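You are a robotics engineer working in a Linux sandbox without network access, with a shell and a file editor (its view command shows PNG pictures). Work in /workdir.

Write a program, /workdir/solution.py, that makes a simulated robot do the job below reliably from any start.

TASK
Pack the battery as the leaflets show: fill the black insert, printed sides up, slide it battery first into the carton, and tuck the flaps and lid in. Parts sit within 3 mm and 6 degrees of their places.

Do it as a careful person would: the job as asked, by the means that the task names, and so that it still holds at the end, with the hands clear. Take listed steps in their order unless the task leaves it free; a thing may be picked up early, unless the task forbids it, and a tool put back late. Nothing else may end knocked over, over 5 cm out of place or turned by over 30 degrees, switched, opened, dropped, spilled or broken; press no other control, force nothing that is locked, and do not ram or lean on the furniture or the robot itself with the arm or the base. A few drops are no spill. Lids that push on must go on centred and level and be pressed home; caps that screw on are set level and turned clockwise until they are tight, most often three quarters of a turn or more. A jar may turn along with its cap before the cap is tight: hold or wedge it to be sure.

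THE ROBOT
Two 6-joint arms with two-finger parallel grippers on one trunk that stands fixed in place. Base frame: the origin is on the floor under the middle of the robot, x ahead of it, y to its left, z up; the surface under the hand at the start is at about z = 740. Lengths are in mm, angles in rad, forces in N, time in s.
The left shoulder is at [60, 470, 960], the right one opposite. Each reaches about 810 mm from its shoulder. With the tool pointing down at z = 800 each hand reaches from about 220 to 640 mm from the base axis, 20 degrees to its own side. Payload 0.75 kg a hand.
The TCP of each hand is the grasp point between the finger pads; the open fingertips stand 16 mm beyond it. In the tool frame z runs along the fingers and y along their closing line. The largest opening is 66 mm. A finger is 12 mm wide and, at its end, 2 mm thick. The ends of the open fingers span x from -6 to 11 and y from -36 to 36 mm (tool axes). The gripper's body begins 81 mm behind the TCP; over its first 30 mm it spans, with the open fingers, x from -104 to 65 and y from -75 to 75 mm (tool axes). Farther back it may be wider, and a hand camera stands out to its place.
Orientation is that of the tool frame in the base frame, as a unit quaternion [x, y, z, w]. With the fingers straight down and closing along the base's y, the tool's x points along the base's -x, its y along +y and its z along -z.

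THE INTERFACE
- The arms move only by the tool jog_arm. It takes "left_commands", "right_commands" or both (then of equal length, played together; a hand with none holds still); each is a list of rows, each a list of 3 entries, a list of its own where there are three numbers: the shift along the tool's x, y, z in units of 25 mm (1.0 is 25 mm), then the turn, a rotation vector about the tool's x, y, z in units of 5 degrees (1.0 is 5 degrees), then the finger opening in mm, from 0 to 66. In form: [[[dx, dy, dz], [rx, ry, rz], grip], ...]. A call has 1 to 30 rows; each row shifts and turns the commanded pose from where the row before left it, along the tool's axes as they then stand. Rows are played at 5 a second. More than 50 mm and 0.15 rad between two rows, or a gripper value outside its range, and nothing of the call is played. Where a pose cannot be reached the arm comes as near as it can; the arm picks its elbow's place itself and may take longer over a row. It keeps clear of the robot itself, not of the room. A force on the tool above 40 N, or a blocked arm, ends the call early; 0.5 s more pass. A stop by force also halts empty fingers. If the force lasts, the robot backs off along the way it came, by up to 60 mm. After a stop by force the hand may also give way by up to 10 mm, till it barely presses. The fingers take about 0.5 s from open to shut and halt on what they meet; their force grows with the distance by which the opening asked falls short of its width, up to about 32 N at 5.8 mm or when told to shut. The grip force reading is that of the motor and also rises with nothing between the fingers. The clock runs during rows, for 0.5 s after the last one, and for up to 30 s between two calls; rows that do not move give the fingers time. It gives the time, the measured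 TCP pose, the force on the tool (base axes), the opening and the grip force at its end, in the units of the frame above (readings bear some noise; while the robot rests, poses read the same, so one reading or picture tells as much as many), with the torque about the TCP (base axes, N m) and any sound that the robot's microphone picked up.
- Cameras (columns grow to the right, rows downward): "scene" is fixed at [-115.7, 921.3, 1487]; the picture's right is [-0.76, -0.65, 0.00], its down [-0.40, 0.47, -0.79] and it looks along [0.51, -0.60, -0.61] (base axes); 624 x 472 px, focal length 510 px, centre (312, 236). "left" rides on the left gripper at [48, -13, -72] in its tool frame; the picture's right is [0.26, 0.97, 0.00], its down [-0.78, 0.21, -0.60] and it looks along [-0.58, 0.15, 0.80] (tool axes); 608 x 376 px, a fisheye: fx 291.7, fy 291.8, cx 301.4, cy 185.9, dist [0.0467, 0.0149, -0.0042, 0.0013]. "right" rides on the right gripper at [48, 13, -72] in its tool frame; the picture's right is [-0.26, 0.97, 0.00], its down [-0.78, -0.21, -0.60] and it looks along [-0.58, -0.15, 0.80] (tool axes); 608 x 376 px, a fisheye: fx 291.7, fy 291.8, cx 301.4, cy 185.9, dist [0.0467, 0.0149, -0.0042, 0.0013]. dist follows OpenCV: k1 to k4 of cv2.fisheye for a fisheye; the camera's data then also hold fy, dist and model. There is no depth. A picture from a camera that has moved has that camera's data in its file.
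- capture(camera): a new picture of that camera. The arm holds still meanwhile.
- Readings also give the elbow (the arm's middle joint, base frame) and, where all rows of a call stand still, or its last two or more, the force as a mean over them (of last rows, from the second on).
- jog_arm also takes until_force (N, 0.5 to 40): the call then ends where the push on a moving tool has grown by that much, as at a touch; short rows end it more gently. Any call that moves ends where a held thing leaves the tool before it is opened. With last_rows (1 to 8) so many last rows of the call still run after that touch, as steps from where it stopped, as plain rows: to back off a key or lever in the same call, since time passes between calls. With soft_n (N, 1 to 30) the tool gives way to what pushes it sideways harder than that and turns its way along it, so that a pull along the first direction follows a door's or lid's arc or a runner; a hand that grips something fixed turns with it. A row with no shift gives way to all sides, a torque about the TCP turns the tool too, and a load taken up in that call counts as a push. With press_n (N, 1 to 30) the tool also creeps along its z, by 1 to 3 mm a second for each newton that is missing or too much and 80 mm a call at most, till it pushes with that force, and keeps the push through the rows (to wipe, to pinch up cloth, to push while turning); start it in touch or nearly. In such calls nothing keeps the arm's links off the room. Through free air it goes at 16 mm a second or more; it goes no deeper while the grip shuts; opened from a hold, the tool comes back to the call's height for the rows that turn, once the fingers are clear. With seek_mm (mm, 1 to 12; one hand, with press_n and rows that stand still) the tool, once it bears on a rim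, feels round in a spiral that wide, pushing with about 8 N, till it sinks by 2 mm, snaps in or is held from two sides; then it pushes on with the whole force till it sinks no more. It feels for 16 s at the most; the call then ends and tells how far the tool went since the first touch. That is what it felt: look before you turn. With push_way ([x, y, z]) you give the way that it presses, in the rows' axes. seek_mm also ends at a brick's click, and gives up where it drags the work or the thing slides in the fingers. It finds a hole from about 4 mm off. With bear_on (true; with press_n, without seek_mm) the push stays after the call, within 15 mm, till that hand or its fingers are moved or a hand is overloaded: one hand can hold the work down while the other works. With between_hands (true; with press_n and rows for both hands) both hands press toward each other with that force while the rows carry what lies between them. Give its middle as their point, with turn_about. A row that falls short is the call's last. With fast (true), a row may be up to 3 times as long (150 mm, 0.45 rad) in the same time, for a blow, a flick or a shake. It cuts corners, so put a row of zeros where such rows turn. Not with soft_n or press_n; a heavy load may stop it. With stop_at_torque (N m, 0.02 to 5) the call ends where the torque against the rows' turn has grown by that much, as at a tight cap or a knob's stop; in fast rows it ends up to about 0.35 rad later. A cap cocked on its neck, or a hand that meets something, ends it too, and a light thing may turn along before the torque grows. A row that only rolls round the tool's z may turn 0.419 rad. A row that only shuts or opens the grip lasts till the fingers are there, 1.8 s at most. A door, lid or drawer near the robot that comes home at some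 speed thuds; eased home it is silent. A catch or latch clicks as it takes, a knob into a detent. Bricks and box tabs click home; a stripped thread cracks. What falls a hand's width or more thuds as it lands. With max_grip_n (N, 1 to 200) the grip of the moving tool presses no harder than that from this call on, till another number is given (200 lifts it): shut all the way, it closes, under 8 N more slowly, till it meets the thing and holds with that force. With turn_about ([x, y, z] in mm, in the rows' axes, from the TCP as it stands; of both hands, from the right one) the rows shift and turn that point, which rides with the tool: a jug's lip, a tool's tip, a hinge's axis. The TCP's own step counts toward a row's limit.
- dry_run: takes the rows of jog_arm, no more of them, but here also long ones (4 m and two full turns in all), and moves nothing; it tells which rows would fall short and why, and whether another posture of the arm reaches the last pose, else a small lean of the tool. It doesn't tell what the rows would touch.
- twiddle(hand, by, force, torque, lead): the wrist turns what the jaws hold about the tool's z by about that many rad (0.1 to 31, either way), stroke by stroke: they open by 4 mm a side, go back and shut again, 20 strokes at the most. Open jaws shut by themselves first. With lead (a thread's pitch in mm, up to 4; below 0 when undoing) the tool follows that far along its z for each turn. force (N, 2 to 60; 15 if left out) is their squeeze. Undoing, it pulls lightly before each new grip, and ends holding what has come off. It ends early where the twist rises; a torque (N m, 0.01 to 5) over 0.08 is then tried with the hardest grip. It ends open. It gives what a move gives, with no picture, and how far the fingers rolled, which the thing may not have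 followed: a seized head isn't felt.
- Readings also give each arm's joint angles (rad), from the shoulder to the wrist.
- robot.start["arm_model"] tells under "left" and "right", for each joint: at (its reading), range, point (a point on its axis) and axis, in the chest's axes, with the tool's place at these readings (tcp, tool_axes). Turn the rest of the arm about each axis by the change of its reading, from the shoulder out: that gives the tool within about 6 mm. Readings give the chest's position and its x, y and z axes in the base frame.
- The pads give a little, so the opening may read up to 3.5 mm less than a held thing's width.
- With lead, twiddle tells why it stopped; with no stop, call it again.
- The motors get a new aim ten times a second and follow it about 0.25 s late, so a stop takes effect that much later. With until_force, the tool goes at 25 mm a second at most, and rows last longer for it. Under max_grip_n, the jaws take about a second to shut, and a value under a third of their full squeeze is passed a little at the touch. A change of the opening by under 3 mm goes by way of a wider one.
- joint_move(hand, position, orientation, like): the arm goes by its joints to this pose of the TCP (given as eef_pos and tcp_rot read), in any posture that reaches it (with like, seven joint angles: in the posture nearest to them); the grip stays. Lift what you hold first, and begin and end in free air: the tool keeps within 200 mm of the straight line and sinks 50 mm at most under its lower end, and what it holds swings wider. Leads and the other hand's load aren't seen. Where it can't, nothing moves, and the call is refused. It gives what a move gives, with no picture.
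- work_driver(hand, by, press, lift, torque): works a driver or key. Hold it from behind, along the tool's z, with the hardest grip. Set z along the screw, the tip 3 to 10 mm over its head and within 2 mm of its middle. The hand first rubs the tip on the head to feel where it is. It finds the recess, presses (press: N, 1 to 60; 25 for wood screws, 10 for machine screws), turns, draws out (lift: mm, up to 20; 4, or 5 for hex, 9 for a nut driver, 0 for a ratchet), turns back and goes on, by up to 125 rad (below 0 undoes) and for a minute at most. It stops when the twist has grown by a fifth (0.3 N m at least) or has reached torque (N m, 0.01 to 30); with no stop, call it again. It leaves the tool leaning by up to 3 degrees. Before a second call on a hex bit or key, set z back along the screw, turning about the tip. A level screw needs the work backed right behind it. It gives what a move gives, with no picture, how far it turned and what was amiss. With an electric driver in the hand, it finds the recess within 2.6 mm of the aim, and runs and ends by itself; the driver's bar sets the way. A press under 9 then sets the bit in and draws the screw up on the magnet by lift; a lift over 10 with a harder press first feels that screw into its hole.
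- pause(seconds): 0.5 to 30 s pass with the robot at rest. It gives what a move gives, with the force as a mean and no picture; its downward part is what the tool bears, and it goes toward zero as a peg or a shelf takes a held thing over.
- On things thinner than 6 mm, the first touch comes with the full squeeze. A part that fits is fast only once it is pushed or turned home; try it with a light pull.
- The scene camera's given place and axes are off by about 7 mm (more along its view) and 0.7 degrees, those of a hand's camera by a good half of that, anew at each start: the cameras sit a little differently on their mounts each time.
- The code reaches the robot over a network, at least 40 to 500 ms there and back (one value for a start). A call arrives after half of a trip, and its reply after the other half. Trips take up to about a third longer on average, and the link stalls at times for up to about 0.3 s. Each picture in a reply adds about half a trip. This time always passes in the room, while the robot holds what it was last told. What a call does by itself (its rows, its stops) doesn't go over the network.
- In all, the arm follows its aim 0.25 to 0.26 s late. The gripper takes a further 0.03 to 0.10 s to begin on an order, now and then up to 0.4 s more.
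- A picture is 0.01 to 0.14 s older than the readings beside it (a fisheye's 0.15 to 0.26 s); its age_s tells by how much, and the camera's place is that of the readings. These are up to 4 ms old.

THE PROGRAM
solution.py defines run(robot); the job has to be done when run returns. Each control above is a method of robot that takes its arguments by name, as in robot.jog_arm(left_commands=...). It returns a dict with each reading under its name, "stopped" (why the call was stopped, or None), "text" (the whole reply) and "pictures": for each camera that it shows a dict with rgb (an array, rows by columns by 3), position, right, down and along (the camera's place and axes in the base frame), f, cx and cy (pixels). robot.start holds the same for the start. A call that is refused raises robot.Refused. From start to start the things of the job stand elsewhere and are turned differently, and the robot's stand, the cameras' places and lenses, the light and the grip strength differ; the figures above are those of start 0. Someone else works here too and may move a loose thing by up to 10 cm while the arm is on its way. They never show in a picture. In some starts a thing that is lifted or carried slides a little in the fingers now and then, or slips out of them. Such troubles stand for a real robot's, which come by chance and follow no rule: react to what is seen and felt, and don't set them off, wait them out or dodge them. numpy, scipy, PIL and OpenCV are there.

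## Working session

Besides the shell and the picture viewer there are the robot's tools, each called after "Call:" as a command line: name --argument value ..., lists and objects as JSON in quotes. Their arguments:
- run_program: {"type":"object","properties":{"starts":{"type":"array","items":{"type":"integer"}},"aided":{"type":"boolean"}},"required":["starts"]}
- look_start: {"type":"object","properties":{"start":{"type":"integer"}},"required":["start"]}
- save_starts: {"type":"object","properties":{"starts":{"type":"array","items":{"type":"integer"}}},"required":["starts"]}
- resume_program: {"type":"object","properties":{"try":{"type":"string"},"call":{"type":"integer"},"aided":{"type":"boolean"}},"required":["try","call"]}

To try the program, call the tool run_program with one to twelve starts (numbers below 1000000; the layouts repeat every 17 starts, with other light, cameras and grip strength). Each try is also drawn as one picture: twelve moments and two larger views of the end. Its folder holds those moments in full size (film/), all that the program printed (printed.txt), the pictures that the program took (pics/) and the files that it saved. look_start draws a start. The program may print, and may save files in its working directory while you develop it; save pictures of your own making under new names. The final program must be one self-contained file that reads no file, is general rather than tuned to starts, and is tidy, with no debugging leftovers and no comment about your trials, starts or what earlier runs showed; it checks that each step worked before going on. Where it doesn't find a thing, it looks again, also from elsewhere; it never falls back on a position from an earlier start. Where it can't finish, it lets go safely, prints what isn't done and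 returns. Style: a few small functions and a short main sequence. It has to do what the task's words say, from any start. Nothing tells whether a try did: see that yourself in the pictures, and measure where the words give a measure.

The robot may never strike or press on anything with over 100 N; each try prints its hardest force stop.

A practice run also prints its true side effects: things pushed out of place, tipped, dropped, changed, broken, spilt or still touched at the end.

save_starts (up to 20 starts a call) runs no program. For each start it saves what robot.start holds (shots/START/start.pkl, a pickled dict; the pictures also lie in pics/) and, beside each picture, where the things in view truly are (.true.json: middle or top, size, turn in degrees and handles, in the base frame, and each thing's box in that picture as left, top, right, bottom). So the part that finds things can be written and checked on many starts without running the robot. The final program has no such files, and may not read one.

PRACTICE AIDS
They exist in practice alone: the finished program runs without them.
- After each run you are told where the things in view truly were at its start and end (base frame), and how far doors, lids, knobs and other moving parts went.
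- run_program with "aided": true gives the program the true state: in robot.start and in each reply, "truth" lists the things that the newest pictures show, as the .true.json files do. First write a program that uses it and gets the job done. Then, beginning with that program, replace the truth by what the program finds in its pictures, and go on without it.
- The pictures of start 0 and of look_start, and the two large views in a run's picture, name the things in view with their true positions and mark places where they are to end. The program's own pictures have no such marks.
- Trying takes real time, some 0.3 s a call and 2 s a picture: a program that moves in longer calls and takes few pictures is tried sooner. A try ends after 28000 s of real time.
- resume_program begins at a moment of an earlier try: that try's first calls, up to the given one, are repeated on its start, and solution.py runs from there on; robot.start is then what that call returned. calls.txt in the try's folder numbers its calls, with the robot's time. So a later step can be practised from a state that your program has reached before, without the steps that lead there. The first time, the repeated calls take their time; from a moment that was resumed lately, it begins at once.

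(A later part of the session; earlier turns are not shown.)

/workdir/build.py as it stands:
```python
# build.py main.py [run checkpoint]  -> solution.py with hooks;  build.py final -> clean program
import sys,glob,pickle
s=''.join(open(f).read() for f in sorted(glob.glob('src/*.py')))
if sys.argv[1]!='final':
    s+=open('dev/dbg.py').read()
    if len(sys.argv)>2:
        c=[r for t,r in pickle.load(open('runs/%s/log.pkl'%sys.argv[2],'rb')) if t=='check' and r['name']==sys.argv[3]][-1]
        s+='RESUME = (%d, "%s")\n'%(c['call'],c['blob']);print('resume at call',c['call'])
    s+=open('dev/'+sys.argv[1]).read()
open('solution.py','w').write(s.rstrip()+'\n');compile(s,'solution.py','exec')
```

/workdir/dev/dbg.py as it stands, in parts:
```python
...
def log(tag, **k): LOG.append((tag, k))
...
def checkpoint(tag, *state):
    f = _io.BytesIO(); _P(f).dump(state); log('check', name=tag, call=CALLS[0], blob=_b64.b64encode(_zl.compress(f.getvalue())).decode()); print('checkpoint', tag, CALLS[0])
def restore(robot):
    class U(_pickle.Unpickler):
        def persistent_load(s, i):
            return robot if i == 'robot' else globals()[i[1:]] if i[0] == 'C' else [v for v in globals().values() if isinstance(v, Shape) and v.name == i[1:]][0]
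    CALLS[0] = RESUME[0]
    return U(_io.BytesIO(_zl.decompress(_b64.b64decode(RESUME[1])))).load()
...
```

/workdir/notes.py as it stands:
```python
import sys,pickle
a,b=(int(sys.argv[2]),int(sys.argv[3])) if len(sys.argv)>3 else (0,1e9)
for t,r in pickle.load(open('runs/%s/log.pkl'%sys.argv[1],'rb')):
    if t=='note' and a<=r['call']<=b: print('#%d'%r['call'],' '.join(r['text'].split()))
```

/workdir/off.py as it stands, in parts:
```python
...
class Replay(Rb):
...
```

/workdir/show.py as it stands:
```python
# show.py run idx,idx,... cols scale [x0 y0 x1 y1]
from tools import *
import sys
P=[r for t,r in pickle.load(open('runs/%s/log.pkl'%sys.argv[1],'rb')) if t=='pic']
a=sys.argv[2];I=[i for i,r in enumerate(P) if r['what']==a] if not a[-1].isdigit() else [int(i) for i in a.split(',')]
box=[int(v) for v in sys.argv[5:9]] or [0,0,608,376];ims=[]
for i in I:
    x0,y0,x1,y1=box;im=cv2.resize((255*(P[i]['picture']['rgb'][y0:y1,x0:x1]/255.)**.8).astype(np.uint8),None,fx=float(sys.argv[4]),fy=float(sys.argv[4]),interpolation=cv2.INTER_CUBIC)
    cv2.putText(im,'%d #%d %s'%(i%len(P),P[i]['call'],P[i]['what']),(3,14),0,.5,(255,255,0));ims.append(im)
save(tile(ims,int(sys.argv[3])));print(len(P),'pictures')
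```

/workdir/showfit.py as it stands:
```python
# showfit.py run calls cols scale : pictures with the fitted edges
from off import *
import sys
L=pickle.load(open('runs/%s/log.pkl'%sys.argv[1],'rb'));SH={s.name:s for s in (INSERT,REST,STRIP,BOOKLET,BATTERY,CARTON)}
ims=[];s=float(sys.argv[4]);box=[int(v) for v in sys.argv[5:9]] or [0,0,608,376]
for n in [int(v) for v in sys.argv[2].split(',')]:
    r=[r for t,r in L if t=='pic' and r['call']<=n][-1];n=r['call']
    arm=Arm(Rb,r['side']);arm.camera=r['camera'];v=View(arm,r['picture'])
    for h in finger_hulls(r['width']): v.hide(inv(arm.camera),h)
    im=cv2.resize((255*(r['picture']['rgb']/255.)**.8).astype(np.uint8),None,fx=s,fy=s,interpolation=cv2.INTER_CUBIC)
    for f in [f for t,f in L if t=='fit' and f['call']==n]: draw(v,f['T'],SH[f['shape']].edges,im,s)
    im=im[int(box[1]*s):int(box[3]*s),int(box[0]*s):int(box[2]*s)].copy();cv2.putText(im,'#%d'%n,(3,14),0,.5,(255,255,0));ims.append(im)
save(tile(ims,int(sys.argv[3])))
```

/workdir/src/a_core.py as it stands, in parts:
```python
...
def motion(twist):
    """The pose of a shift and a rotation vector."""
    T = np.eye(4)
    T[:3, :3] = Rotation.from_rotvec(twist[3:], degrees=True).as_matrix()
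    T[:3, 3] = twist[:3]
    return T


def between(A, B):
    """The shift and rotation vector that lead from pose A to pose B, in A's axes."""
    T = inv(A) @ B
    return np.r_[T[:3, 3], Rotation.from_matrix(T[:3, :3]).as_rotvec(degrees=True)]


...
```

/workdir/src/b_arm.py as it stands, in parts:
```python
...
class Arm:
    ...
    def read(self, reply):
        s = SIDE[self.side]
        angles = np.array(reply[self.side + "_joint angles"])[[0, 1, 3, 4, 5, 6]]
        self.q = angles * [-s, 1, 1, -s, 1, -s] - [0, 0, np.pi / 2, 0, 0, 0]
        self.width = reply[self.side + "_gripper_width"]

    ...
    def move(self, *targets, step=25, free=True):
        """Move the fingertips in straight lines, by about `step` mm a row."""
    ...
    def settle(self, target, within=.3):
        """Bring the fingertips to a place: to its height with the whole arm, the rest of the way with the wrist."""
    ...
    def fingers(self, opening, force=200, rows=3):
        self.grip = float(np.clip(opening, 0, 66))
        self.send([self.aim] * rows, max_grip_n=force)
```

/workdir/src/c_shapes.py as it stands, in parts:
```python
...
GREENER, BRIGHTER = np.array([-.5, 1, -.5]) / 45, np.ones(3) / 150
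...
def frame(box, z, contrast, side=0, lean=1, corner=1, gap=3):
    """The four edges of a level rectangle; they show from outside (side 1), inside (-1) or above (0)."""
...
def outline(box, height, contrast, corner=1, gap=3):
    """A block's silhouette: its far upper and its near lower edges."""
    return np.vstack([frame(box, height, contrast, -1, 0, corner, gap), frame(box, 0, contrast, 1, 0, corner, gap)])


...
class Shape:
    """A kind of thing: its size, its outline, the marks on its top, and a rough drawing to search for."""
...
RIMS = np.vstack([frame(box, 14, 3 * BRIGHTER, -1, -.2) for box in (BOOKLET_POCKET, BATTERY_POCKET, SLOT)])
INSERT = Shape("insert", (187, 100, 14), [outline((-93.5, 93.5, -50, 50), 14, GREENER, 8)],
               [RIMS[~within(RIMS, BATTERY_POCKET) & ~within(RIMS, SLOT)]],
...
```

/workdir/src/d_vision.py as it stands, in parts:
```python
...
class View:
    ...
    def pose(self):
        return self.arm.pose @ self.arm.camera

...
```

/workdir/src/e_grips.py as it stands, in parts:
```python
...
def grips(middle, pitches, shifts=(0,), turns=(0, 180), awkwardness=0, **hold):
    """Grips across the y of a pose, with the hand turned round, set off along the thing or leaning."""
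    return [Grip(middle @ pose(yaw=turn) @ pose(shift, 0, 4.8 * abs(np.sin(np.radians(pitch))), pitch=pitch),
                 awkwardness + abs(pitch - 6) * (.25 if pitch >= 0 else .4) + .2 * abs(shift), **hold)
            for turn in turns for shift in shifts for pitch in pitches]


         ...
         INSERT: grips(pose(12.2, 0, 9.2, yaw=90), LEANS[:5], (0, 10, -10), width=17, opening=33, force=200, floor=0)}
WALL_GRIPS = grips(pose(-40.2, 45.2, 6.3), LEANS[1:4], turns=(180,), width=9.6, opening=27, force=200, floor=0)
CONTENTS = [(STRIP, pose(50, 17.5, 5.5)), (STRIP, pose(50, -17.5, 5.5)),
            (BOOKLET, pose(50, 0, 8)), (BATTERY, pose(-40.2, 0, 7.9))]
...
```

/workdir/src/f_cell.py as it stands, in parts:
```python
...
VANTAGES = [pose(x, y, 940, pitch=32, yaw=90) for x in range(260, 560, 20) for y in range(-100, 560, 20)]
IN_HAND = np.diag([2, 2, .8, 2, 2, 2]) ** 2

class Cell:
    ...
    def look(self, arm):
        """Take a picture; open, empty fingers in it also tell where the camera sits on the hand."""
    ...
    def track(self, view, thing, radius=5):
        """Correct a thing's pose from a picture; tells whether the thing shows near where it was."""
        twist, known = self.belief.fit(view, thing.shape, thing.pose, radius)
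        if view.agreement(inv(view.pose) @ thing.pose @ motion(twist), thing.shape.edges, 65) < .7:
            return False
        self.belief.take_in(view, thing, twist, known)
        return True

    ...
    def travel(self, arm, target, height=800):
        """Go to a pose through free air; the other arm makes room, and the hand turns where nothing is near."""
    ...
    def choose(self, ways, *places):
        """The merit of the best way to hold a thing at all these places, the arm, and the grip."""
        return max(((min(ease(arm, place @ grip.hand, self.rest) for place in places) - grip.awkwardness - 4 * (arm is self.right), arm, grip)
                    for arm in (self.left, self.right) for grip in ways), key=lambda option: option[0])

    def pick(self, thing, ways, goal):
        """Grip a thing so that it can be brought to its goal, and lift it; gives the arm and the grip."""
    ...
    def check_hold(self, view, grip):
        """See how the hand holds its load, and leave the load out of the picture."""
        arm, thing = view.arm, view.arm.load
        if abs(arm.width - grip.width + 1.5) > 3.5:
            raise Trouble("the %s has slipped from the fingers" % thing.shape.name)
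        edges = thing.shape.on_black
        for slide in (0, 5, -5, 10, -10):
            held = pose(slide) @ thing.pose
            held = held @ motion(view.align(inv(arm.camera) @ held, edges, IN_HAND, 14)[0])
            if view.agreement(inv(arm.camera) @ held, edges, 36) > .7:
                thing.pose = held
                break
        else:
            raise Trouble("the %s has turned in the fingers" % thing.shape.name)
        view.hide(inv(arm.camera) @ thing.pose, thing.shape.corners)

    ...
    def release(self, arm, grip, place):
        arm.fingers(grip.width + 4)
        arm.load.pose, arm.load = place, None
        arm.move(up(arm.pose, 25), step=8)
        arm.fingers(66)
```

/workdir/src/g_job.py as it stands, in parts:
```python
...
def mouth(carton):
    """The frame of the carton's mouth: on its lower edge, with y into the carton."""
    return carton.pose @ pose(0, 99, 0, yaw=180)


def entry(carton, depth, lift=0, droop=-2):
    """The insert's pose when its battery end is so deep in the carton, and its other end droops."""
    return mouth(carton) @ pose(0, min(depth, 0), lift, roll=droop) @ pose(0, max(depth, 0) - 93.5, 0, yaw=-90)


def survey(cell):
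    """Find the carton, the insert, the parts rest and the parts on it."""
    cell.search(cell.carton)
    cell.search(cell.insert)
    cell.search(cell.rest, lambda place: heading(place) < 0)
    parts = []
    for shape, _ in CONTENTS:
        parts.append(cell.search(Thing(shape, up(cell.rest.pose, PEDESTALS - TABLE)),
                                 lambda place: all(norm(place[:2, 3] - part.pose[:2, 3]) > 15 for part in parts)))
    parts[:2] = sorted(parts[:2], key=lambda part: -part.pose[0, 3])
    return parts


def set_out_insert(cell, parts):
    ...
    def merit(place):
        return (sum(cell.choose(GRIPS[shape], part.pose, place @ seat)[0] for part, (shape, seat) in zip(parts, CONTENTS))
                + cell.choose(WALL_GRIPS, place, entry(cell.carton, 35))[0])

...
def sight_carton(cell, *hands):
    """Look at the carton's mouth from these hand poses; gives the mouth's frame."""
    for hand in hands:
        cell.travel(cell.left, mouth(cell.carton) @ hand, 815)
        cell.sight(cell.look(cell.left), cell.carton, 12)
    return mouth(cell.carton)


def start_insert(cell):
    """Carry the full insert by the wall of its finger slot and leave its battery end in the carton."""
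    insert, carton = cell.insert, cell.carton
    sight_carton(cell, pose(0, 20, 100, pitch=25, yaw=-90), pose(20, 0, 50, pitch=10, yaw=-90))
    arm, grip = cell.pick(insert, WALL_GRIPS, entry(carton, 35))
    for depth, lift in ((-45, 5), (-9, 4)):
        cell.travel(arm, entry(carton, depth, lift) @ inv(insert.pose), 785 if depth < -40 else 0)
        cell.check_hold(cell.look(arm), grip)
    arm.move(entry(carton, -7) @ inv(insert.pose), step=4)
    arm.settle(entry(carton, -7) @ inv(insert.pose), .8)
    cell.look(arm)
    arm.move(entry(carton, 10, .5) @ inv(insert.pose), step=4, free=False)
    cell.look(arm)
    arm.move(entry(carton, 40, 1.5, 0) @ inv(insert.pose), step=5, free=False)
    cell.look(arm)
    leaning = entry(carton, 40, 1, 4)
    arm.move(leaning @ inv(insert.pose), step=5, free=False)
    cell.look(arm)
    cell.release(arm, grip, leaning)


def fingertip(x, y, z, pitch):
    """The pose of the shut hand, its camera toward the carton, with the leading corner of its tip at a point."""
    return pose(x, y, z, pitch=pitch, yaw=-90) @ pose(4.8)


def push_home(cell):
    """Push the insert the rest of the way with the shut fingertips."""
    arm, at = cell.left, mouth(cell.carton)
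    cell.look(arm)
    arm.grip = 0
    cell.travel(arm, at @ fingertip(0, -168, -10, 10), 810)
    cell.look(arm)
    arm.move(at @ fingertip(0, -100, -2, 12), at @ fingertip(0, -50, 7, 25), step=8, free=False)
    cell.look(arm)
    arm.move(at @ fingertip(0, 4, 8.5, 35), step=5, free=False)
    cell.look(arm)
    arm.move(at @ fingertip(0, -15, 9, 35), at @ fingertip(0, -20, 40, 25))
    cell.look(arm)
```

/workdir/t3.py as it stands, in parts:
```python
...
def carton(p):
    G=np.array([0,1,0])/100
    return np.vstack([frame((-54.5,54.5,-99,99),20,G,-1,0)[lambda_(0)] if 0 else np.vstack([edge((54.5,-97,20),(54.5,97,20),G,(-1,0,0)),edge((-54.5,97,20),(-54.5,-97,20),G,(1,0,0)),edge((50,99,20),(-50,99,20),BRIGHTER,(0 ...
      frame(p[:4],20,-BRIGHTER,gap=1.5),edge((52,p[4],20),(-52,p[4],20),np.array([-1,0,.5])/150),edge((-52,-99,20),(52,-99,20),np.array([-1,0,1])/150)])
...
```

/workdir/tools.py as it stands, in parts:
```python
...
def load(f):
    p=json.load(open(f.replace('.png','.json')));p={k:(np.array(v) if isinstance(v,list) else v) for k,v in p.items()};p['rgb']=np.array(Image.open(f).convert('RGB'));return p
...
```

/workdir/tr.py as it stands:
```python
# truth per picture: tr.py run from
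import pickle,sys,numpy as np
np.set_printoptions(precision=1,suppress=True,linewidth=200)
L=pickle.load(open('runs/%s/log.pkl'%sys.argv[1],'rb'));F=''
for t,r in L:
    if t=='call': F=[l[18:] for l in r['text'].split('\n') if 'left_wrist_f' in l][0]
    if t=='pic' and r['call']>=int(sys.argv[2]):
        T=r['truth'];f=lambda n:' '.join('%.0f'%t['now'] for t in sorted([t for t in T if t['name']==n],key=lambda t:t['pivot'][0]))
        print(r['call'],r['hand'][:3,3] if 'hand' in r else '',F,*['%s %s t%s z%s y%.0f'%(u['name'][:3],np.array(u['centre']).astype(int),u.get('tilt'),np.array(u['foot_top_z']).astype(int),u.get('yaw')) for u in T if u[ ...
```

```bash
cd /workdir; cat > st.py <<'E'
# load a checkpoint offline
from off import *
import base64,zlib,io,sys
def state(run,name):
    c=[r for t,r in pickle.load(open('runs/%s/log.pkl'%run,'rb')) if t=='check' and r['name']==name][-1];G=globals();rb=Replay()
    class U(pickle.Unpickler):
        def persistent_load(s,i): return rb if i=='robot' else G[i[1:]] if i[0]=='C' else [v for v in G.values() if isinstance(v,Shape) and v.name==i[1:]][0]
    return U(io.BytesIO(zlib.decompress(base64.b64decode(c['blob'])))).load()
def eul(T): return np.r_[T[:3,3],Rotation.from_matrix(T[:3,:3]).as_euler('xyz',degrees=True)]
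if __name__=='__main__':
    for n in sys.argv[2:]:
        c=state(sys.argv[1],n)[0];print(n,'carton',eul(c.carton.pose),'insert',eul(c.insert.pose),'off',np.degrees(c.left.offsets),'cam',eul(c.left.camera))
E
python3 st.py 020_start0 survey staged part3; python3 st.py 021_start0 started; python3 showfit.py 021_start0 145,149,132,134 2 1.3 100 0 608 376
```

```text
survey carton [372.68 490.94 770.85  -0.03  -0.02 179.56] insert [279.78 125.53 740.18  -0.03  -0.02  93.11] off [-0.12 -0.29  0.25  0.27 -1.34  3.43] cam [-44.04 -15.1   87.53 143.5   -0.15 105.19]
staged carton [373.01 490.63 770.79  -0.03  -0.01 179.53] insert [329.05  90.41 740.11  -0.04   0.04 -81.53] off [ 0.04 -0.13  0.28  0.04 -1.42  3.42] cam [-44.03 -15.11  87.53 143.51  -0.16 105.2 ]
part3 carton [372.82 490.78 770.85  -0.02  -0.02 179.54] insert [328.85  90.24 739.67  -0.06   0.07 -81.97] off [ 0.14 -0.01  0.01 -0.25 -0.89  3.53] cam [-44.03 -15.11  87.53 143.51  -0.16 105.2 ]
started carton [372.3  490.6  771.01   0.04  -0.03 179.78] insert [371.72 338.23 768.38  -0.03   3.96 -90.22] off [ 0.19 -0.05  0.07 -0.06 -1.11  3.43] cam [-44.03 -15.11  87.53 143.51  -0.16 105.2 ]
```

View /workdir/v/a.png

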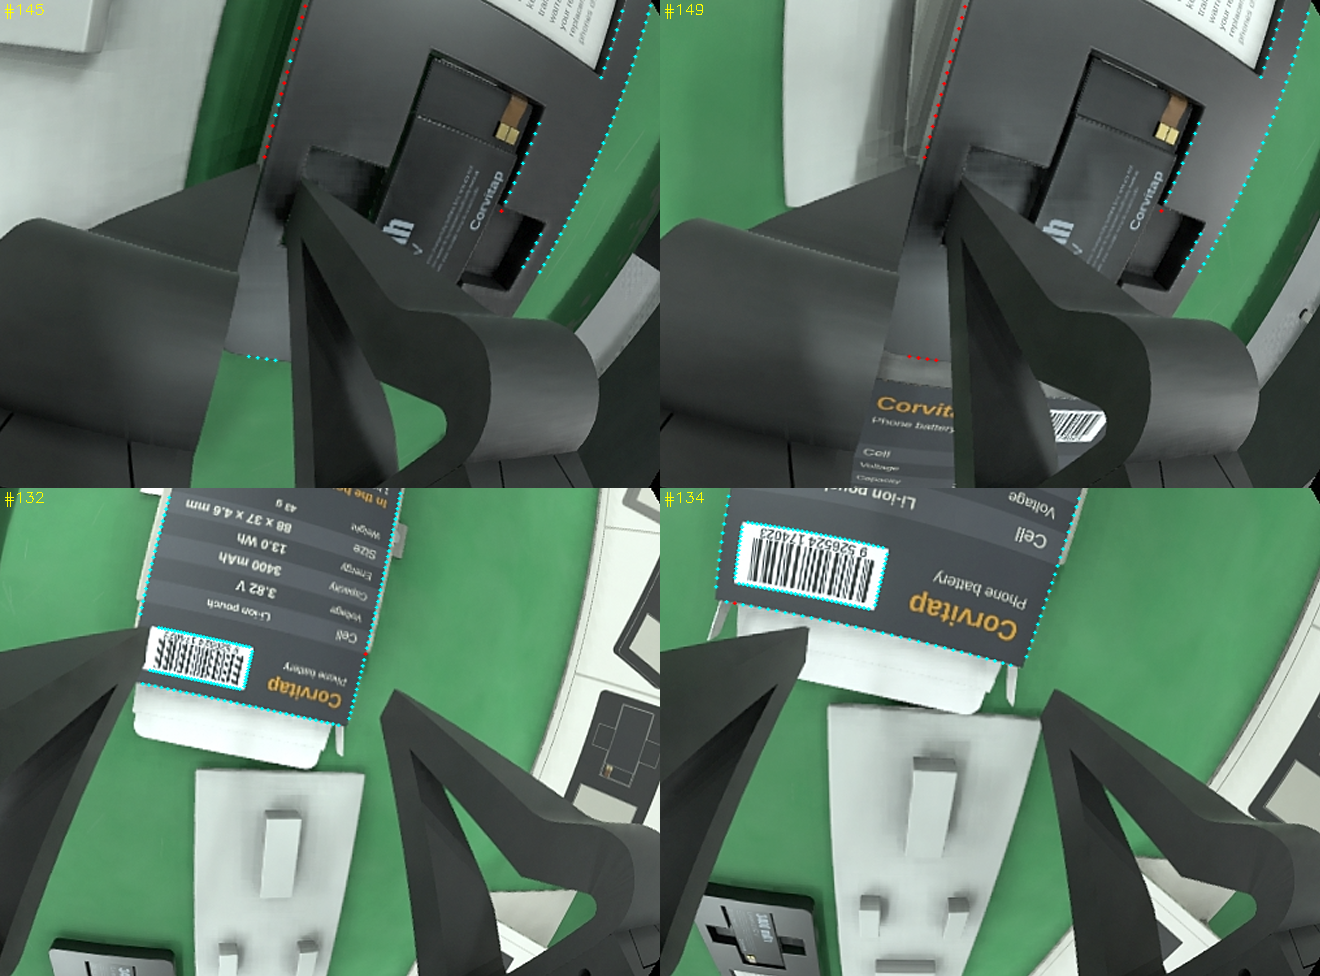

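```bash
cd /workdir; python3 - <<'E'
p='src/c_shapes.py';s=open(p).read()
s=s.replace('''    """A block's silhouette: its far upper and its near lower edges."""''','''    """A block's silhouette: its far upper edges, and the lower edges of walls that show well."""''')
s=s.replace("frame(box, 0, contrast, 1, 0, corner, gap)])","frame(box, 0, contrast, 1, -height / 60, corner, gap)])")
open(p,'w').write(s)
p='src/f_cell.py';s=open(p).read()
s=s.replace("IN_HAND = np.diag([2, 2, .8, 2, 2, 2]) ** 2","IN_HAND = np.diag([2.5, .4, 1.2, 1, 3, .5]) ** 2\nIN_POCKET = np.diag([2, 2, 1.5, 3, 3, 2]) ** 2")
s=s.replace('''        for slide in (0, 5''','''        slopes = np.array([between(thing.pose, motion(step) @ thing.pose) * 100 for step in np.eye(6) / 100]).T
        for slide in (0, 5''')
s=s.replace("edges, IN_HAND, 14)","edges, slopes @ IN_HAND @ slopes.T, 14)")
open(p,'w').write(s)
p='src/g_job.py';s=open(p).read()
s=s.replace("IN_HAND","IN_POCKET")
a=s.index("def push_home")
s=s[:a]+'''def push_home(cell):
    """Push the insert the rest of the way with the shut fingertips."""
    arm, at = cell.left, mouth(cell.carton)
    arm.grip = 0
    cell.travel(arm, at @ fingertip(0, -162, -7, 10), 810)
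    cell.look(arm)
    arm.move(at @ fingertip(0, -140, -7, 10), step=5, free=False)
    cell.look(arm)
    arm.move(at @ fingertip(0, -100, 2, 15), step=8, free=False)
    cell.look(arm)
    arm.move(at @ fingertip(0, -50, 7, 25), step=8, free=False)
    cell.look(arm)
    arm.move(at @ fingertip(0, -10, 8.5, 35), step=8, free=False)
    cell.look(arm)
    arm.move(at @ fingertip(0, 4, 8.5, 35), step=4, free=False)
    cell.look(arm)
    arm.move(at @ fingertip(0, -15, 9, 35), at @ fingertip(0, -20, 40, 25))
    arm.fingers(66)
    cell.look(arm)


'''
open(p,'w').write(s)
E
cat > dev/y5.py <<'E'
@guarded
def run(robot):
    cell, parts = restore(robot)
    TAG[0] = 'push'; push_home(cell); checkpoint('home', cell, parts)
E
python3 build.py y5.py 021_start0 started
```

```text
resume at call 161
```

Call:
resume_program --try "runs/021_start0" --call 161 --aided true

```text
start 0: the program ran to its end; ended at 308 s after 16 calls; force stops 0; side effects: none; picture: runs/022_start0/film.png
truly, at the start (base frame, mm): pocket insert middle [276.0, 124.0, 747.0], turned 93.0 degrees; replacement battery middle [417.0, 294.0, 762.0], turned -81.0 degrees; warranty booklet middle [446.0, 107.0, 761.0], turned -81.0 degrees; adhesive strip pack middle [403.0, 191.0, 761.0], turned -81.0 degrees; adhesive strip pack middle [462.0, 200.0, 761.0], turned -81.0 degrees; open battery carton middle [370.0, 490.0, 780.0], turned 180.0 degrees; dust flap middle [425.0, 382.0, 781.0], turned to 105.0 degrees (shut 0.0, open 150.0); tuck tongue middle [369.0, 366.0, 768.0], turned to 80.0 degrees (shut -20.0, open 90.0); carton lid middle [369.0, 381.0, 769.0], turned to 100.0 degrees (shut 0.0, open 175.0); parts rest middle [431.0, 205.0, 750.0], turned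 -81.0 degrees; leaflet middle [670.0, 57.0, 873.0], turned -90.0 degrees; white cell nest middle [525.0, -288.0, 746.0], turned -90.0 degrees
truly, at the end (base frame, mm): pocket insert middle [369.0, 424.0, 779.0], turned -91.0 degrees; warranty booklet middle [368.0, 374.0, 777.0], turned -91.0 degrees; open battery carton middle [369.0, 491.0, 787.0], turned -179.0 degrees; dust flap middle [316.0, 383.0, 778.0], turned to 105.0 degrees (shut 0.0, open 150.0); dust flap middle [429.0, 385.0, 779.0], turned to 114.1 degrees (shut 0.0, open 150.0); parts rest middle [431.0, 205.0, 750.0], turned -81.0 degrees; yellow cell nest middle [525.0, -458.0, 746.0], turned -90.0 degrees; blue cell nest middle [525.0, -373.0, 746.0], turned -90.0 degrees; white cell nest middle [525.0, -288.0, 746.0], turned -90.0 degrees; leaflet middle [723.0, 527.0, 873.0], turned -95.0 degrees; long sample battery middle [675.0, -453.0, 762.0], turned 0.0 degrees; leaflet middle [670.0, 57.0, 873.0], turned -90.0 degrees; short sample battery middle [675.0, -375.0, 762.0], turned 0.0 degrees; cell rest middle [675.0, -375.0, 750.0], turned -90.0 degrees; slim sample battery middle [675.0, -297.0, 762.0], turned 0.0 degrees
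truly, parts that move: dust flap turns from 0 (shut) to 150 (open) degrees: 105 at the start, 105 to 105 on the way, 105 at the end; tuck tongue turns from -20 (shut) to 90 (open) degrees: 80 at the start, 80 to 80 on the way, 80 at the end; carton lid turns from 0 (shut) to 175 (open) degrees: 100 at the start, 100 to 100.2 on the way, 100.2 at the end; dust flap turns from 0 (shut) to 150 (open) degrees: 114.1 at the start, 114.1 to 114.1 on the way, 114.1 at the end; dust flap turns from 0 (shut) to 150 (open) degrees: 105 at the start, 105 to 105 on the way, 105 at the end; dust flap turns from 0 (shut) to 150 (open) degrees: 105 at the start, 105 to 105 on the way, 105 at the end; dust flap turns from 0 (shut) to 150 (open) degrees: 114.1 at the start, 114.1 to 114.1 on the way, 114.1 at the end; dust flap turns from 0 (shut) to 150 (open) degrees: 105 at the start, 105 to 105 on the way, 105 at the end
checkpoint home 177
```

```bash
cd /workdir; python3 tr.py 022_start0 144; python3 show.py 022_start0 0,2,5,6 2 1
```

```text
164 [369.9 225.9 763.3] [2.3, -0.1, -0.8] poc [369 336 773] t5 z[758 789] y-92 ope [370 490 780] t0 z[770 791] y180 f  l 100 t 80
166 [370.4 239.6 764.4] [5.3, -6.8, -1.4] poc [371 338 774] t5 z[758 789] y-90 ope [371 490 780] t0 z[770 791] y180 f  l 100 t 80
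168 [372.1 286.2 773.1] [1.9, -0.8, 0.1] poc [371 369 776] t7 z[756 796] y-90 ope [369 490 790] t7 z[767 812] y-179 f 105 114 l 100 t 80
170 [370.9 337.1 775.2] [-0.9, 1.2, -1.7] poc [369 416 779] t8 z[758 799] y-89 ope [369 489 791] t8 z[767 816] y-179 f 105 114 l 100 t 80
172 [371.5 376.7 776.3] [1.4, -1.2, -1.3] poc [369 429 782] t12 z[755 808] y-89 ope [369 488 796] t12 z[765 827] y-179 f 105 114 l 100 t 80
174 [372.2 387.4 777.2] [3.4, -4.6, 0.3] poc [369 432 783] t14 z[753 812] y-88 ope [369 488 799] t14 z[765 833] y-179 f 105 114 l 100 t 80
177 [370.5 367.6 809.5] [-4.1, 1.9, -0.1] poc [369 424 779] t5 z[764 795] y-91 ope [369 491 787] t5 z[768 807] y-179 f 105 114 l 100 t 80
7 pictures
```

```bash
cd /workdir; python3 - <<'E'
p='src/e_grips.py';s=open(p).read()
a=s.index("WALL_GRIPS =");b=s.index("CONTENTS =")
s=s[:a]+'''FULL_GRIPS = grips(pose(12.3, 0, 10.3, yaw=90), (0, 5, 10), width=16.6, opening=26, force=200, floor=0)
'''+s[b:]
open(p,'w').write(s)
p='src/g_job.py';s=open(p).read()
s=s.replace("cell.choose(WALL_GRIPS, place, entry(cell.carton, 35))","cell.choose(FULL_GRIPS, place, entry(cell.carton, 0), entry(cell.carton, 87))")
a=s.index("def start_insert");b=s.index("def fingertip")
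s=s[:a]+'''def start_insert(cell):
    """Carry the full insert by its middle rib and slide it so far into the carton that it lies there by itself."""
    insert, carton = cell.insert, cell.carton
    sight_carton(cell, pose(0, 20, 100, pitch=25, yaw=-90), pose(20, 0, 50, pitch=10, yaw=-90))
    arm, grip = cell.pick(insert, FULL_GRIPS, entry(carton, 87))
    for depth, lift in ((-45, 5), (-9, 4)):
        cell.travel(arm, entry(carton, depth, lift) @ inv(insert.pose), 785 if depth < -40 else 0)
        view = cell.look(arm)
        cell.check_hold(view, grip)
        cell.track(view, carton)
    arm.move(entry(carton, -7) @ inv(insert.pose), step=4)
    arm.settle(entry(carton, -7) @ inv(insert.pose), .8)
    cell.look(arm)
    arm.move(entry(carton, 12, 1, -1) @ inv(insert.pose), step=4, free=False)
    cell.look(arm)
    arm.move(entry(carton, 50, 1.5, 0) @ inv(insert.pose), step=5, free=False)
    cell.look(arm)
    arm.move(entry(carton, 87, 1.5, 0) @ inv(insert.pose), step=5, free=False)
    cell.look(arm)
    cell.release(arm, grip, entry(carton, 87, 1, 0))


'''+s[b:]
a=s.index("    cell.travel(arm, at @ fingertip(0, -162");b=s.index("    arm.move(at @ fingertip(0, -50")
s=s[:a]+'''    cell.travel(arm, at @ fingertip(0, -115, 7, 15), 810)
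    cell.look(arm)
'''+s[b:]
open(p,'w').write(s)
E
cat > dev/y4.py <<'E'
@guarded
def run(robot):
    cell, parts = restore(robot)
    TAG[0] = 'start'; start_insert(cell); cell.look(cell.left); checkpoint('started', cell, parts)
    TAG[0] = 'push'; push_home(cell); checkpoint('home', cell, parts)
E
python3 build.py y4.py 020_start0 part3
```

```text
resume at call 130
```

Call:
resume_program --try "runs/020_start0" --call 130 --aided true

```text
start 0: the program crashed; ended at 253 s after 20 calls; force stops 0; side effects: rp insert is still touched; picture: runs/023_start0/film.png
truly, at the start (base frame, mm): pocket insert middle [276.0, 124.0, 747.0], turned 93.0 degrees; replacement battery middle [417.0, 294.0, 762.0], turned -81.0 degrees; warranty booklet middle [446.0, 107.0, 761.0], turned -81.0 degrees; adhesive strip pack middle [403.0, 191.0, 761.0], turned -81.0 degrees; adhesive strip pack middle [462.0, 200.0, 761.0], turned -81.0 degrees; open battery carton middle [370.0, 490.0, 780.0], turned 180.0 degrees; dust flap middle [425.0, 382.0, 781.0], turned to 105.0 degrees (shut 0.0, open 150.0); tuck tongue middle [369.0, 366.0, 768.0], turned to 80.0 degrees (shut -20.0, open 90.0); carton lid middle [369.0, 381.0, 769.0], turned to 100.0 degrees (shut 0.0, open 175.0); parts rest middle [431.0, 205.0, 750.0], turned -81.0 degrees; leaflet middle [670.0, 57.0, 873.0], turned -90.0 degrees; white cell nest middle [525.0, -288.0, 746.0], turned -90.0 degrees
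truly, at the end (base frame, mm): pocket insert middle [370.0, 289.0, 785.0], turned -91.0 degrees; replacement battery middle [370.0, 329.0, 786.0], turned -91.0 degrees; warranty booklet middle [370.0, 239.0, 789.0], turned -90.0 degrees; open battery carton middle [370.0, 490.0, 780.0], turned 180.0 degrees; carton lid middle [369.0, 381.0, 769.0], turned to 100.0 degrees (shut 0.0, open 175.0); parts rest middle [431.0, 205.0, 750.0], turned -81.0 degrees; dust flap middle [313.0, 383.0, 781.0], turned to 105.0 degrees (shut 0.0, open 150.0); yellow cell nest middle [525.0, -458.0, 746.0], turned -90.0 degrees; blue cell nest middle [525.0, -373.0, 746.0], turned -90.0 degrees; white cell nest middle [525.0, -288.0, 746.0], turned -90.0 degrees; leaflet middle [670.0, 57.0, 873.0], turned -90.0 degrees; long sample battery middle [675.0, -453.0, 762.0], turned 0.0 degrees; short sample battery middle [675.0, -375.0, 762.0], turned 0.0 degrees; leaflet middle [723.0, 527.0, 873.0], turned -95.0 degrees; cell rest middle [675.0, -375.0, 750.0], turned -90.0 degrees; slim sample battery middle [675.0, -297.0, 762.0], turned 0.0 degrees
truly, parts that move: dust flap turns from 0 (shut) to 150 (open) degrees: 105 at the start, 105 to 105 on the way, 105 at the end; tuck tongue turns from -20 (shut) to 90 (open) degrees: 80 at the start, 80 to 80 on the way, 80 at the end; carton lid turns from 0 (shut) to 175 (open) degrees: 100 at the start, 100 to 100 on the way, 100 at the end; dust flap turns from 0 (shut) to 150 (open) degrees: 105 at the start, 105 to 105 on the way, 105 at the end; dust flap turns from 0 (shut) to 150 (open) degrees: 105 at the start, 105 to 105 on the way, 105 at the end
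Traceback (most recent call last):
  File "solution.py", line 878, in run
    try: f(Spy(robot))
         ~^^^^^^^^^^^^
  File "solution.py", line 930, in run
    TAG[0] = 'start'; start_insert(cell); cell.look(cell.left); checkpoint('started', cell, parts)
                      ~~~~~~~~~~~~^^^^^^
  File "solution.py", line 788, in start_insert
    cell.check_hold(view, grip)
    ~~~~~~~~~~~~~~~^^^^^^^^^^^^
  File "solution.py", line 913, in _h
    try: return _hold(self, view, grip, *a, **k)
                ~~~~~^^^^^^^^^^^^^^^^^^^^^^^^^^^
  File "solution.py", line 692, in check_hold
    raise Trouble("the %s has turned in the fingers" % thing.shape.name)
<run_path>.Trouble: the insert has turned in the fingers
```

```bash
cd /workdir; python3 tr.py 023_start0 140;python3 notes.py 023_start0 135 170; python3 show.py 023_start0 4,5,6,10,11,16 2 1
```

```text
146 [330.4  78.3 763.2] [1.0, -0.9, -2.9] poc [325  89 759] t0 z[752 766] y-83 ope [370 490 780] t0 z[770 790] y180 f 105 l 100 t 80
148 [372.1 241.3 790.3] [2.2, -1.5, -2.7] poc [370 252 786] t3 z[775 798] y-90 ope [370 490 780] t0 z[770 790] y180 f 105 l 100 t 80
150 [372.6 277.4 789.6] [0.4, 0.2, -0.8] poc [370 289 785] t3 z[774 796] y-91 ope [370 490 780] t0 z[770 790] y180 f 105 l 100 t 80
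#137 track l insert True 182/184 [-0.07 -0.31 -0.07 -0.09 0.13 -0.1 ]
#139 track l insert True 158/158 [ 0.01 0.22 -0.16 -0.14 0.08 0.05]
#143 settle 3 [-0.58 0.24 -0.02] [-0.03 0.06 -0.29]
#144 fingers (10.600000000000001, 200) w 15.9 [ 0.51 -0.08 0.2 ] F 32.0
#146 hold insert w 15.9 84/95 [ 0.1 0.37 -0.03 0.15 0.28 -0.13] vs grip [ 0.1 0.33 -0.2 0.11 0.34 0.22]
#148 hold insert w 15.9 70/95 [ 0.09 0.03 -0.05 0.1 -0.01 -0.02] vs grip [ 0.18 0.36 -0.25 0.21 0.33 0.2 ]
#148 track l carton False 43/43 [ 0.98 -1.76 -0.13 -0.01 -0.03 0.15]
#150 hold insert w 15.9 38/91 [ 0.02 1.52 -0.97 -0.15 -0.07 -0.01] vs grip [ 0.18 0.36 -0.25 0.21 0.33 0.2 ]Traceback (most recent call last):
  File "/workdir/show.py", line 8, in <module>
    x0,y0,x1,y1=box;im=cv2.resize((255*(P[i]['picture']['rgb'][y0:y1,x0:x1]/255.)**.8).astype(np.uint8),None,fx=float(sys.argv[4]),fy=float(sys.argv[4]),interpolation=cv2.INTER_CUBIC)
                                        ~^^^
IndexError: list index out of range
```

```bash
cd /workdir; python3 showfit.py 023_start0 139,146,148,150 2 1.05
```

```text
(no output)
```

View /workdir/v/a.png

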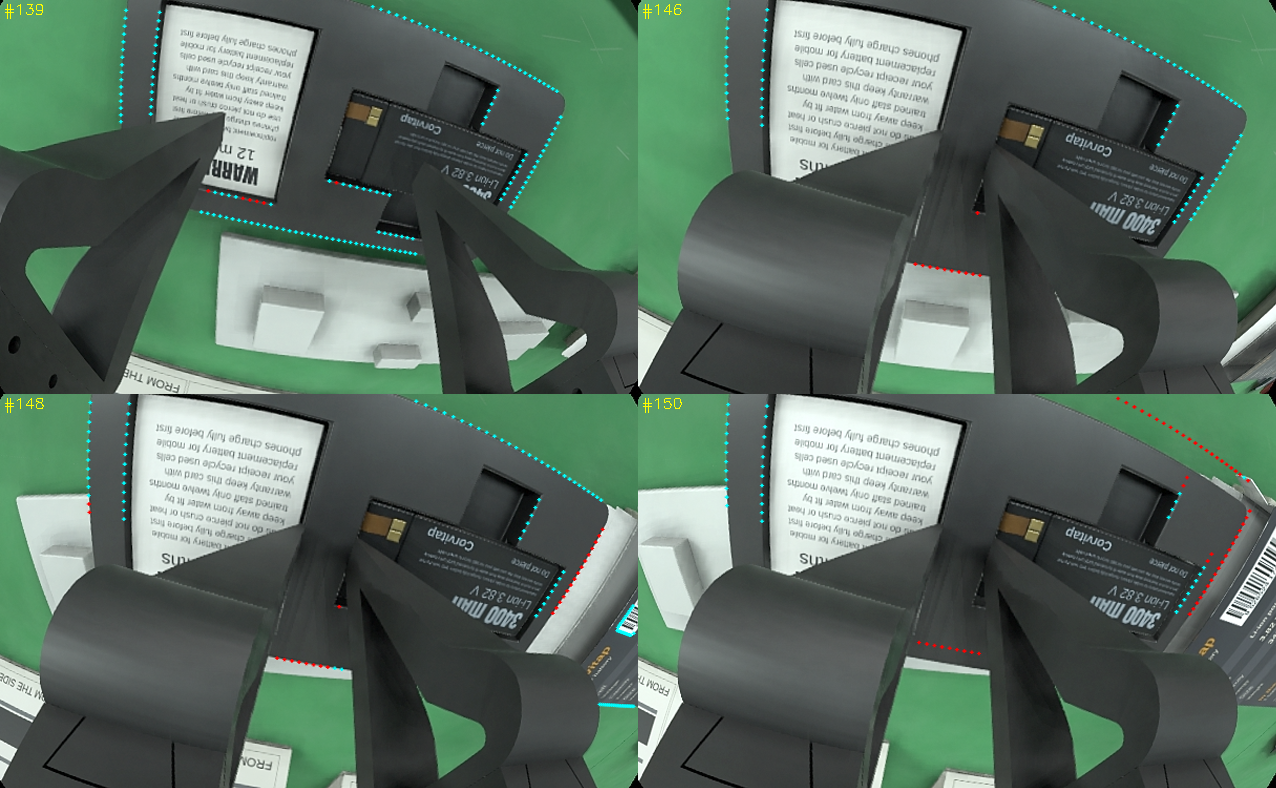

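```bash
cd /workdir; python3 - <<'E'
p='src/c_shapes.py';s=open(p).read()
s=s.replace('''    """A block's silhouette: its far upper edges, and the lower edges of walls that show well."""''','''    """A block's silhouette: its far upper and its near lower edges."""''')
s=s.replace("frame(box, 0, contrast, 1, -height / 60, corner, gap)])","frame(box, 0, contrast, 1, 0, corner, gap)])")
s=s.replace('''INSERT = Shape("insert", (187, 100, 14), [outline((-93.5, 93.5, -50, 50), 14, GREENER, 8)],''','''BODY = -93.5, 93.5, -50, 50
INSERT = Shape("insert", (187, 100, 14), [frame(BODY, 14, GREENER + BRIGHTER / 2, -1, 0, 8), frame(BODY, 0, GREENER, 1, -.25, 8)],''')
open(p,'w').write(s)
E
python3 build.py y4.py 020_start0 part3
```

```text
resume at call 130
```

Call:
resume_program --try "runs/020_start0" --call 130 --aided true

```text
start 0: the program crashed; ended at 265 s after 26 calls; force stops 0; side effects: none; picture: runs/024_start0/film.png
truly, at the start (base frame, mm): pocket insert middle [276.0, 124.0, 747.0], turned 93.0 degrees; replacement battery middle [417.0, 294.0, 762.0], turned -81.0 degrees; warranty booklet middle [446.0, 107.0, 761.0], turned -81.0 degrees; adhesive strip pack middle [403.0, 191.0, 761.0], turned -81.0 degrees; adhesive strip pack middle [462.0, 200.0, 761.0], turned -81.0 degrees; open battery carton middle [370.0, 490.0, 780.0], turned 180.0 degrees; dust flap middle [425.0, 382.0, 781.0], turned to 105.0 degrees (shut 0.0, open 150.0); tuck tongue middle [369.0, 366.0, 768.0], turned to 80.0 degrees (shut -20.0, open 90.0); carton lid middle [369.0, 381.0, 769.0], turned to 100.0 degrees (shut 0.0, open 175.0); parts rest middle [431.0, 205.0, 750.0], turned -81.0 degrees; leaflet middle [670.0, 57.0, 873.0], turned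 -90.0 degrees; white cell nest middle [525.0, -288.0, 746.0], turned -90.0 degrees
truly, at the end (base frame, mm): pocket insert middle [365.0, 290.0, 759.0], turned -92.0 degrees; replacement battery middle [365.0, 329.0, 761.0], turned -92.0 degrees; warranty booklet middle [366.0, 241.0, 769.0], turned -91.0 degrees; open battery carton middle [370.0, 490.0, 780.0], turned 180.0 degrees; carton lid middle [369.0, 389.0, 763.0], turned to 173.8 degrees (shut 0.0, open 175.0); dust flap middle [313.0, 383.0, 781.0], turned to 105.0 degrees (shut 0.0, open 150.0); parts rest middle [431.0, 205.0, 750.0], turned -81.0 degrees; yellow cell nest middle [525.0, -458.0, 746.0], turned -90.0 degrees; blue cell nest middle [525.0, -373.0, 746.0], turned -90.0 degrees; white cell nest middle [525.0, -288.0, 746.0], turned -90.0 degrees; leaflet middle [670.0, 57.0, 873.0], turned -90.0 degrees; leaflet middle [723.0, 527.0, 873.0], turned -95.0 degrees; long sample battery middle [675.0, -453.0, 762.0], turned 0.0 degrees; short sample battery middle [675.0, -375.0, 762.0], turned 0.0 degrees; cell rest middle [675.0, -375.0, 750.0], turned -90.0 degrees; slim sample battery middle [675.0, -297.0, 762.0], turned 0.0 degrees
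truly, parts that move: dust flap turns from 0 (shut) to 150 (open) degrees: 105 at the start, 105 to 105 on the way, 105 at the end; tuck tongue turns from -20 (shut) to 90 (open) degrees: 80 at the start, 80 to 82.9 on the way, 82.9 at the end; carton lid turns from 0 (shut) to 175 (open) degrees: 100 at the start, 100 to 175 on the way, 173.8 at the end; dust flap turns from 0 (shut) to 150 (open) degrees: 105 at the start, 105 to 105 on the way, 105 at the end; dust flap turns from 0 (shut) to 150 (open) degrees: 105 at the start, 105 to 105 on the way, 105 at the end
  #156 jog_arm stopped in row 9 (left hand): the held thing left the tool; the commanded pose is now the measured one ['stopped in row 9 (left hand): the held thing left the tool; the commanded pose is now the measured one']
Traceback (most recent call last):
  File "solution.py", line 879, in run
    try: f(Spy(robot))
         ~^^^^^^^^^^^^
  File "solution.py", line 931, in run
    TAG[0] = 'start'; start_insert(cell); cell.look(cell.left); checkpoint('started', cell, parts)
                      ~~~~~~~~~~~~^^^^^^
  File "solution.py", line 798, in start_insert
    arm.move(entry(carton, 87, 1.5, 0) @ inv(insert.pose), step=5, free=False)
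    ~~~~~~~~^^^^^^^^^^^^^^^^^^^^^^^^^^^^^^^^^^^^^^^^^^^^^^^^^^^^^^^^^^^^^^^^^^
  File "solution.py", line 196, in move
    self.follow(path[1:], free)
    ~~~~~~~~~~~^^^^^^^^^^^^^^^^
  File "solution.py", line 836, in _f
    try: _follow(self, path, *a, **k)
         ~~~~~~~^^^^^^^^^^^^^^^^^^^^^
  File "solution.py", line 179, in follow
    self.send(aims + 2 * aims[-1:] + [q + sag + self.trim[0]])
    ~~~~~~~~~^^^^^^^^^^^^^^^^^^^^^^^^^^^^^^^^^^^^^^^^^^^^^^^^^
  File "solution.py", line 169, in send
    raise Trouble("the arm was stopped: %s" % (reply["stopped"] or "out of reach"))
<run_path>.Trouble: the arm was stopped: stopped in row 9 (left hand): the held thing left the tool; the commanded pose is now the measured one
```

```bash
cd /workdir; python3 tr.py 024_start0 140;python3 notes.py 024_start0 140 170; python3 show.py 024_start0 -7,-5,-2,-1 2 1
```

```text
144 [330.8  77.6 762.3] [2.8, -3.3, -2.9] poc [325  90 759] t0 z[752 766] y-83 ope [370 490 780] t0 z[770 790] y180 f 105 l 100 t 80
146 [372.5 242.  790.8] [2.8, -1.0, -2.2] poc [369 254 786] t3 z[775 797] y-91 ope [370 490 780] t0 z[770 790] y180 f 105 l 100 t 80
148 [374.5 278.2 791.1] [1.3, 0.7, -1.4] poc [371 291 787] t3 z[776 798] y-90 ope [370 490 780] t0 z[770 790] y180 f 105 l 100 t 80
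151 [371.9 279.1 785.6] [4.4, -1.9, -2.5] poc [369 291 782] t3 z[770 793] y-90 ope [370 490 780] t0 z[770 791] y180 f 105 l 103 t 80
153 [371.5 284.1 789.3] [2.4, -8.9, 1.1] poc [368 296 784] t4 z[770 799] y-91 ope [370 490 781] t0 z[770 791] y180 f 105 l 175 t 80
155 [373.5 287.5 798.3] [3.8, -26.8, 7.8] poc [370 299 792] t9 z[769 816] y-90 ope [370 491 780] t0 z[770 791] y180 f 105 l 175 t 80
#141 settle 1 [-0.61 0.09 -0.34] [-0.04 0.11 0.11]
#142 fingers (10.600000000000001, 200) w 15.7 [ 1.27 -0.5 1.35] F 32.4
#144 hold insert w 15.7 94/94 [ 0.13 1. 0.86 0.1 0.14 -0.17] vs grip [ 0.13 0.37 -0.12 -0.06 0.28 -0.15]
#146 hold insert w 15.7 94/94 [ 0.13 0.03 -0.02 0.02 0.08 -0. ] vs grip [ 0.26 0.4 -0.14 -0.04 0.36 -0.15]
#146 track l carton True 47/48 [-0.41 -1.04 0.03 -0. 0.01 0.12]
#148 hold insert w 15.7 94/94 [ 0.02 -0.01 -0.05 0. -0.02 0.01] vs grip [ 0.28 0.39 -0.19 -0.04 0.33 -0.14]
#148 track l carton True 81/81 [ 0.06 -0.46 0.11 -0.03 -0.05 0.1 ]
#150 settle 1 [ 0.53 -0.45 -0.46] [-0.17 -0.3 -0.02]
10 pictures
```

```bash
cd /workdir; python3 - <<'E'
p='src/g_job.py';s=open(p).read()
a=s.index("def entry");b=s.index("def survey")
s=s[:a]+'''def entry(carton, depth, lift=2.6):
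    """The insert's pose when its battery end is so deep in the carton."""
    return mouth(carton) @ pose(0, depth - 93.5, lift, yaw=-90)


'''+s[b:]
a=s.index("    for depth, lift in ((-45, 5)");b=s.index("def fingertip")
s=s[:a]+'''    cell.travel(arm, entry(carton, -45, 6) @ inv(insert.pose), 790)
    for depth, lift in ((-12, 4), (-3, 2.6), (-3, 2.6)):
        view = cell.look(arm)
        cell.check_hold(view, grip)
        cell.track(view, carton)
        arm.move(entry(carton, depth, lift) @ inv(insert.pose), step=4)
    arm.settle(entry(carton, -3) @ inv(insert.pose), .8)
    cell.look(arm)
    arm.move(entry(carton, 6) @ inv(insert.pose), step=3, free=False)
    cell.look(arm)
    arm.move(entry(carton, 45, 2.2) @ inv(insert.pose), step=5, free=False)
    cell.look(arm)
    arm.move(entry(carton, 87, 1.8) @ inv(insert.pose), step=5, free=False)
    cell.look(arm)
    cell.release(arm, grip, entry(carton, 87, 1))


'''+s[b:]
open(p,'w').write(s)
E
python3 build.py y4.py 020_start0 part3
```

```text
resume at call 130
```

Call:
resume_program --try "runs/020_start0" --call 130 --aided true

```text
start 0: the program ran to its end; ended at 296 s after 45 calls; force stops 0; side effects: none; picture: runs/025_start0/film.png
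truly, at the start (base frame, mm): pocket insert middle [276.0, 124.0, 747.0], turned 93.0 degrees; replacement battery middle [417.0, 294.0, 762.0], turned -81.0 degrees; warranty booklet middle [446.0, 107.0, 761.0], turned -81.0 degrees; adhesive strip pack middle [403.0, 191.0, 761.0], turned -81.0 degrees; adhesive strip pack middle [462.0, 200.0, 761.0], turned -81.0 degrees; open battery carton middle [370.0, 490.0, 780.0], turned 180.0 degrees; dust flap middle [425.0, 382.0, 781.0], turned to 105.0 degrees (shut 0.0, open 150.0); tuck tongue middle [369.0, 366.0, 768.0], turned to 80.0 degrees (shut -20.0, open 90.0); carton lid middle [369.0, 381.0, 769.0], turned to 100.0 degrees (shut 0.0, open 175.0); parts rest middle [431.0, 205.0, 750.0], turned -81.0 degrees; leaflet middle [670.0, 57.0, 873.0], turned -90.0 degrees; white cell nest middle [525.0, -288.0, 746.0], turned -90.0 degrees
truly, at the end (base frame, mm): open battery carton middle [370.0, 490.0, 780.0], turned 180.0 degrees; tuck tongue middle [369.0, 366.0, 768.0], turned to 80.0 degrees (shut -20.0, open 90.0); carton lid middle [369.0, 381.0, 769.0], turned to 100.1 degrees (shut 0.0, open 175.0); dust flap middle [425.0, 382.0, 781.0], turned to 105.0 degrees (shut 0.0, open 150.0); dust flap middle [313.0, 383.0, 781.0], turned to 105.0 degrees (shut 0.0, open 150.0); parts rest middle [431.0, 205.0, 750.0], turned -81.0 degrees; yellow cell nest middle [525.0, -458.0, 746.0], turned -90.0 degrees; blue cell nest middle [525.0, -373.0, 746.0], turned -90.0 degrees; white cell nest middle [525.0, -288.0, 746.0], turned -90.0 degrees; leaflet middle [723.0, 527.0, 873.0], turned -95.0 degrees; long sample battery middle [675.0, -453.0, 762.0], turned 0.0 degrees; leaflet middle [670.0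, 57.0, 873.0], turned -90.0 degrees; short sample battery middle [675.0, -375.0, 762.0], turned 0.0 degrees; cell rest middle [675.0, -375.0, 750.0], turned -90.0 degrees; slim sample battery middle [675.0, -297.0, 762.0], turned 0.0 degrees
truly, parts that move: dust flap turns from 0 (shut) to 150 (open) degrees: 105 at the start, 105 to 105 on the way, 105 at the end; tuck tongue turns from -20 (shut) to 90 (open) degrees: 80 at the start, 80 to 80 on the way, 80 at the end; carton lid turns from 0 (shut) to 175 (open) degrees: 100 at the start, 100 to 100.1 on the way, 100.1 at the end; dust flap turns from 0 (shut) to 150 (open) degrees: 105 at the start, 105 to 105 on the way, 105 at the end; dust flap turns from 0 (shut) to 150 (open) degrees: 105 at the start, 105 to 105 on the way, 105 at the end; dust flap turns from 0 (shut) to 150 (open) degrees: 105 at the start, 105 to 105 on the way, 105 at the end; dust flap turns from 0 (shut) to 150 (open) degrees: 105 at the start, 105 to 105 on the way, 105 at the end; dust flap turns from 0 (shut) to 150 (open) degrees: 105 at the start, 105 to 105 on the way, 105 at the end
checkpoint started 164
checkpoint home 175
```

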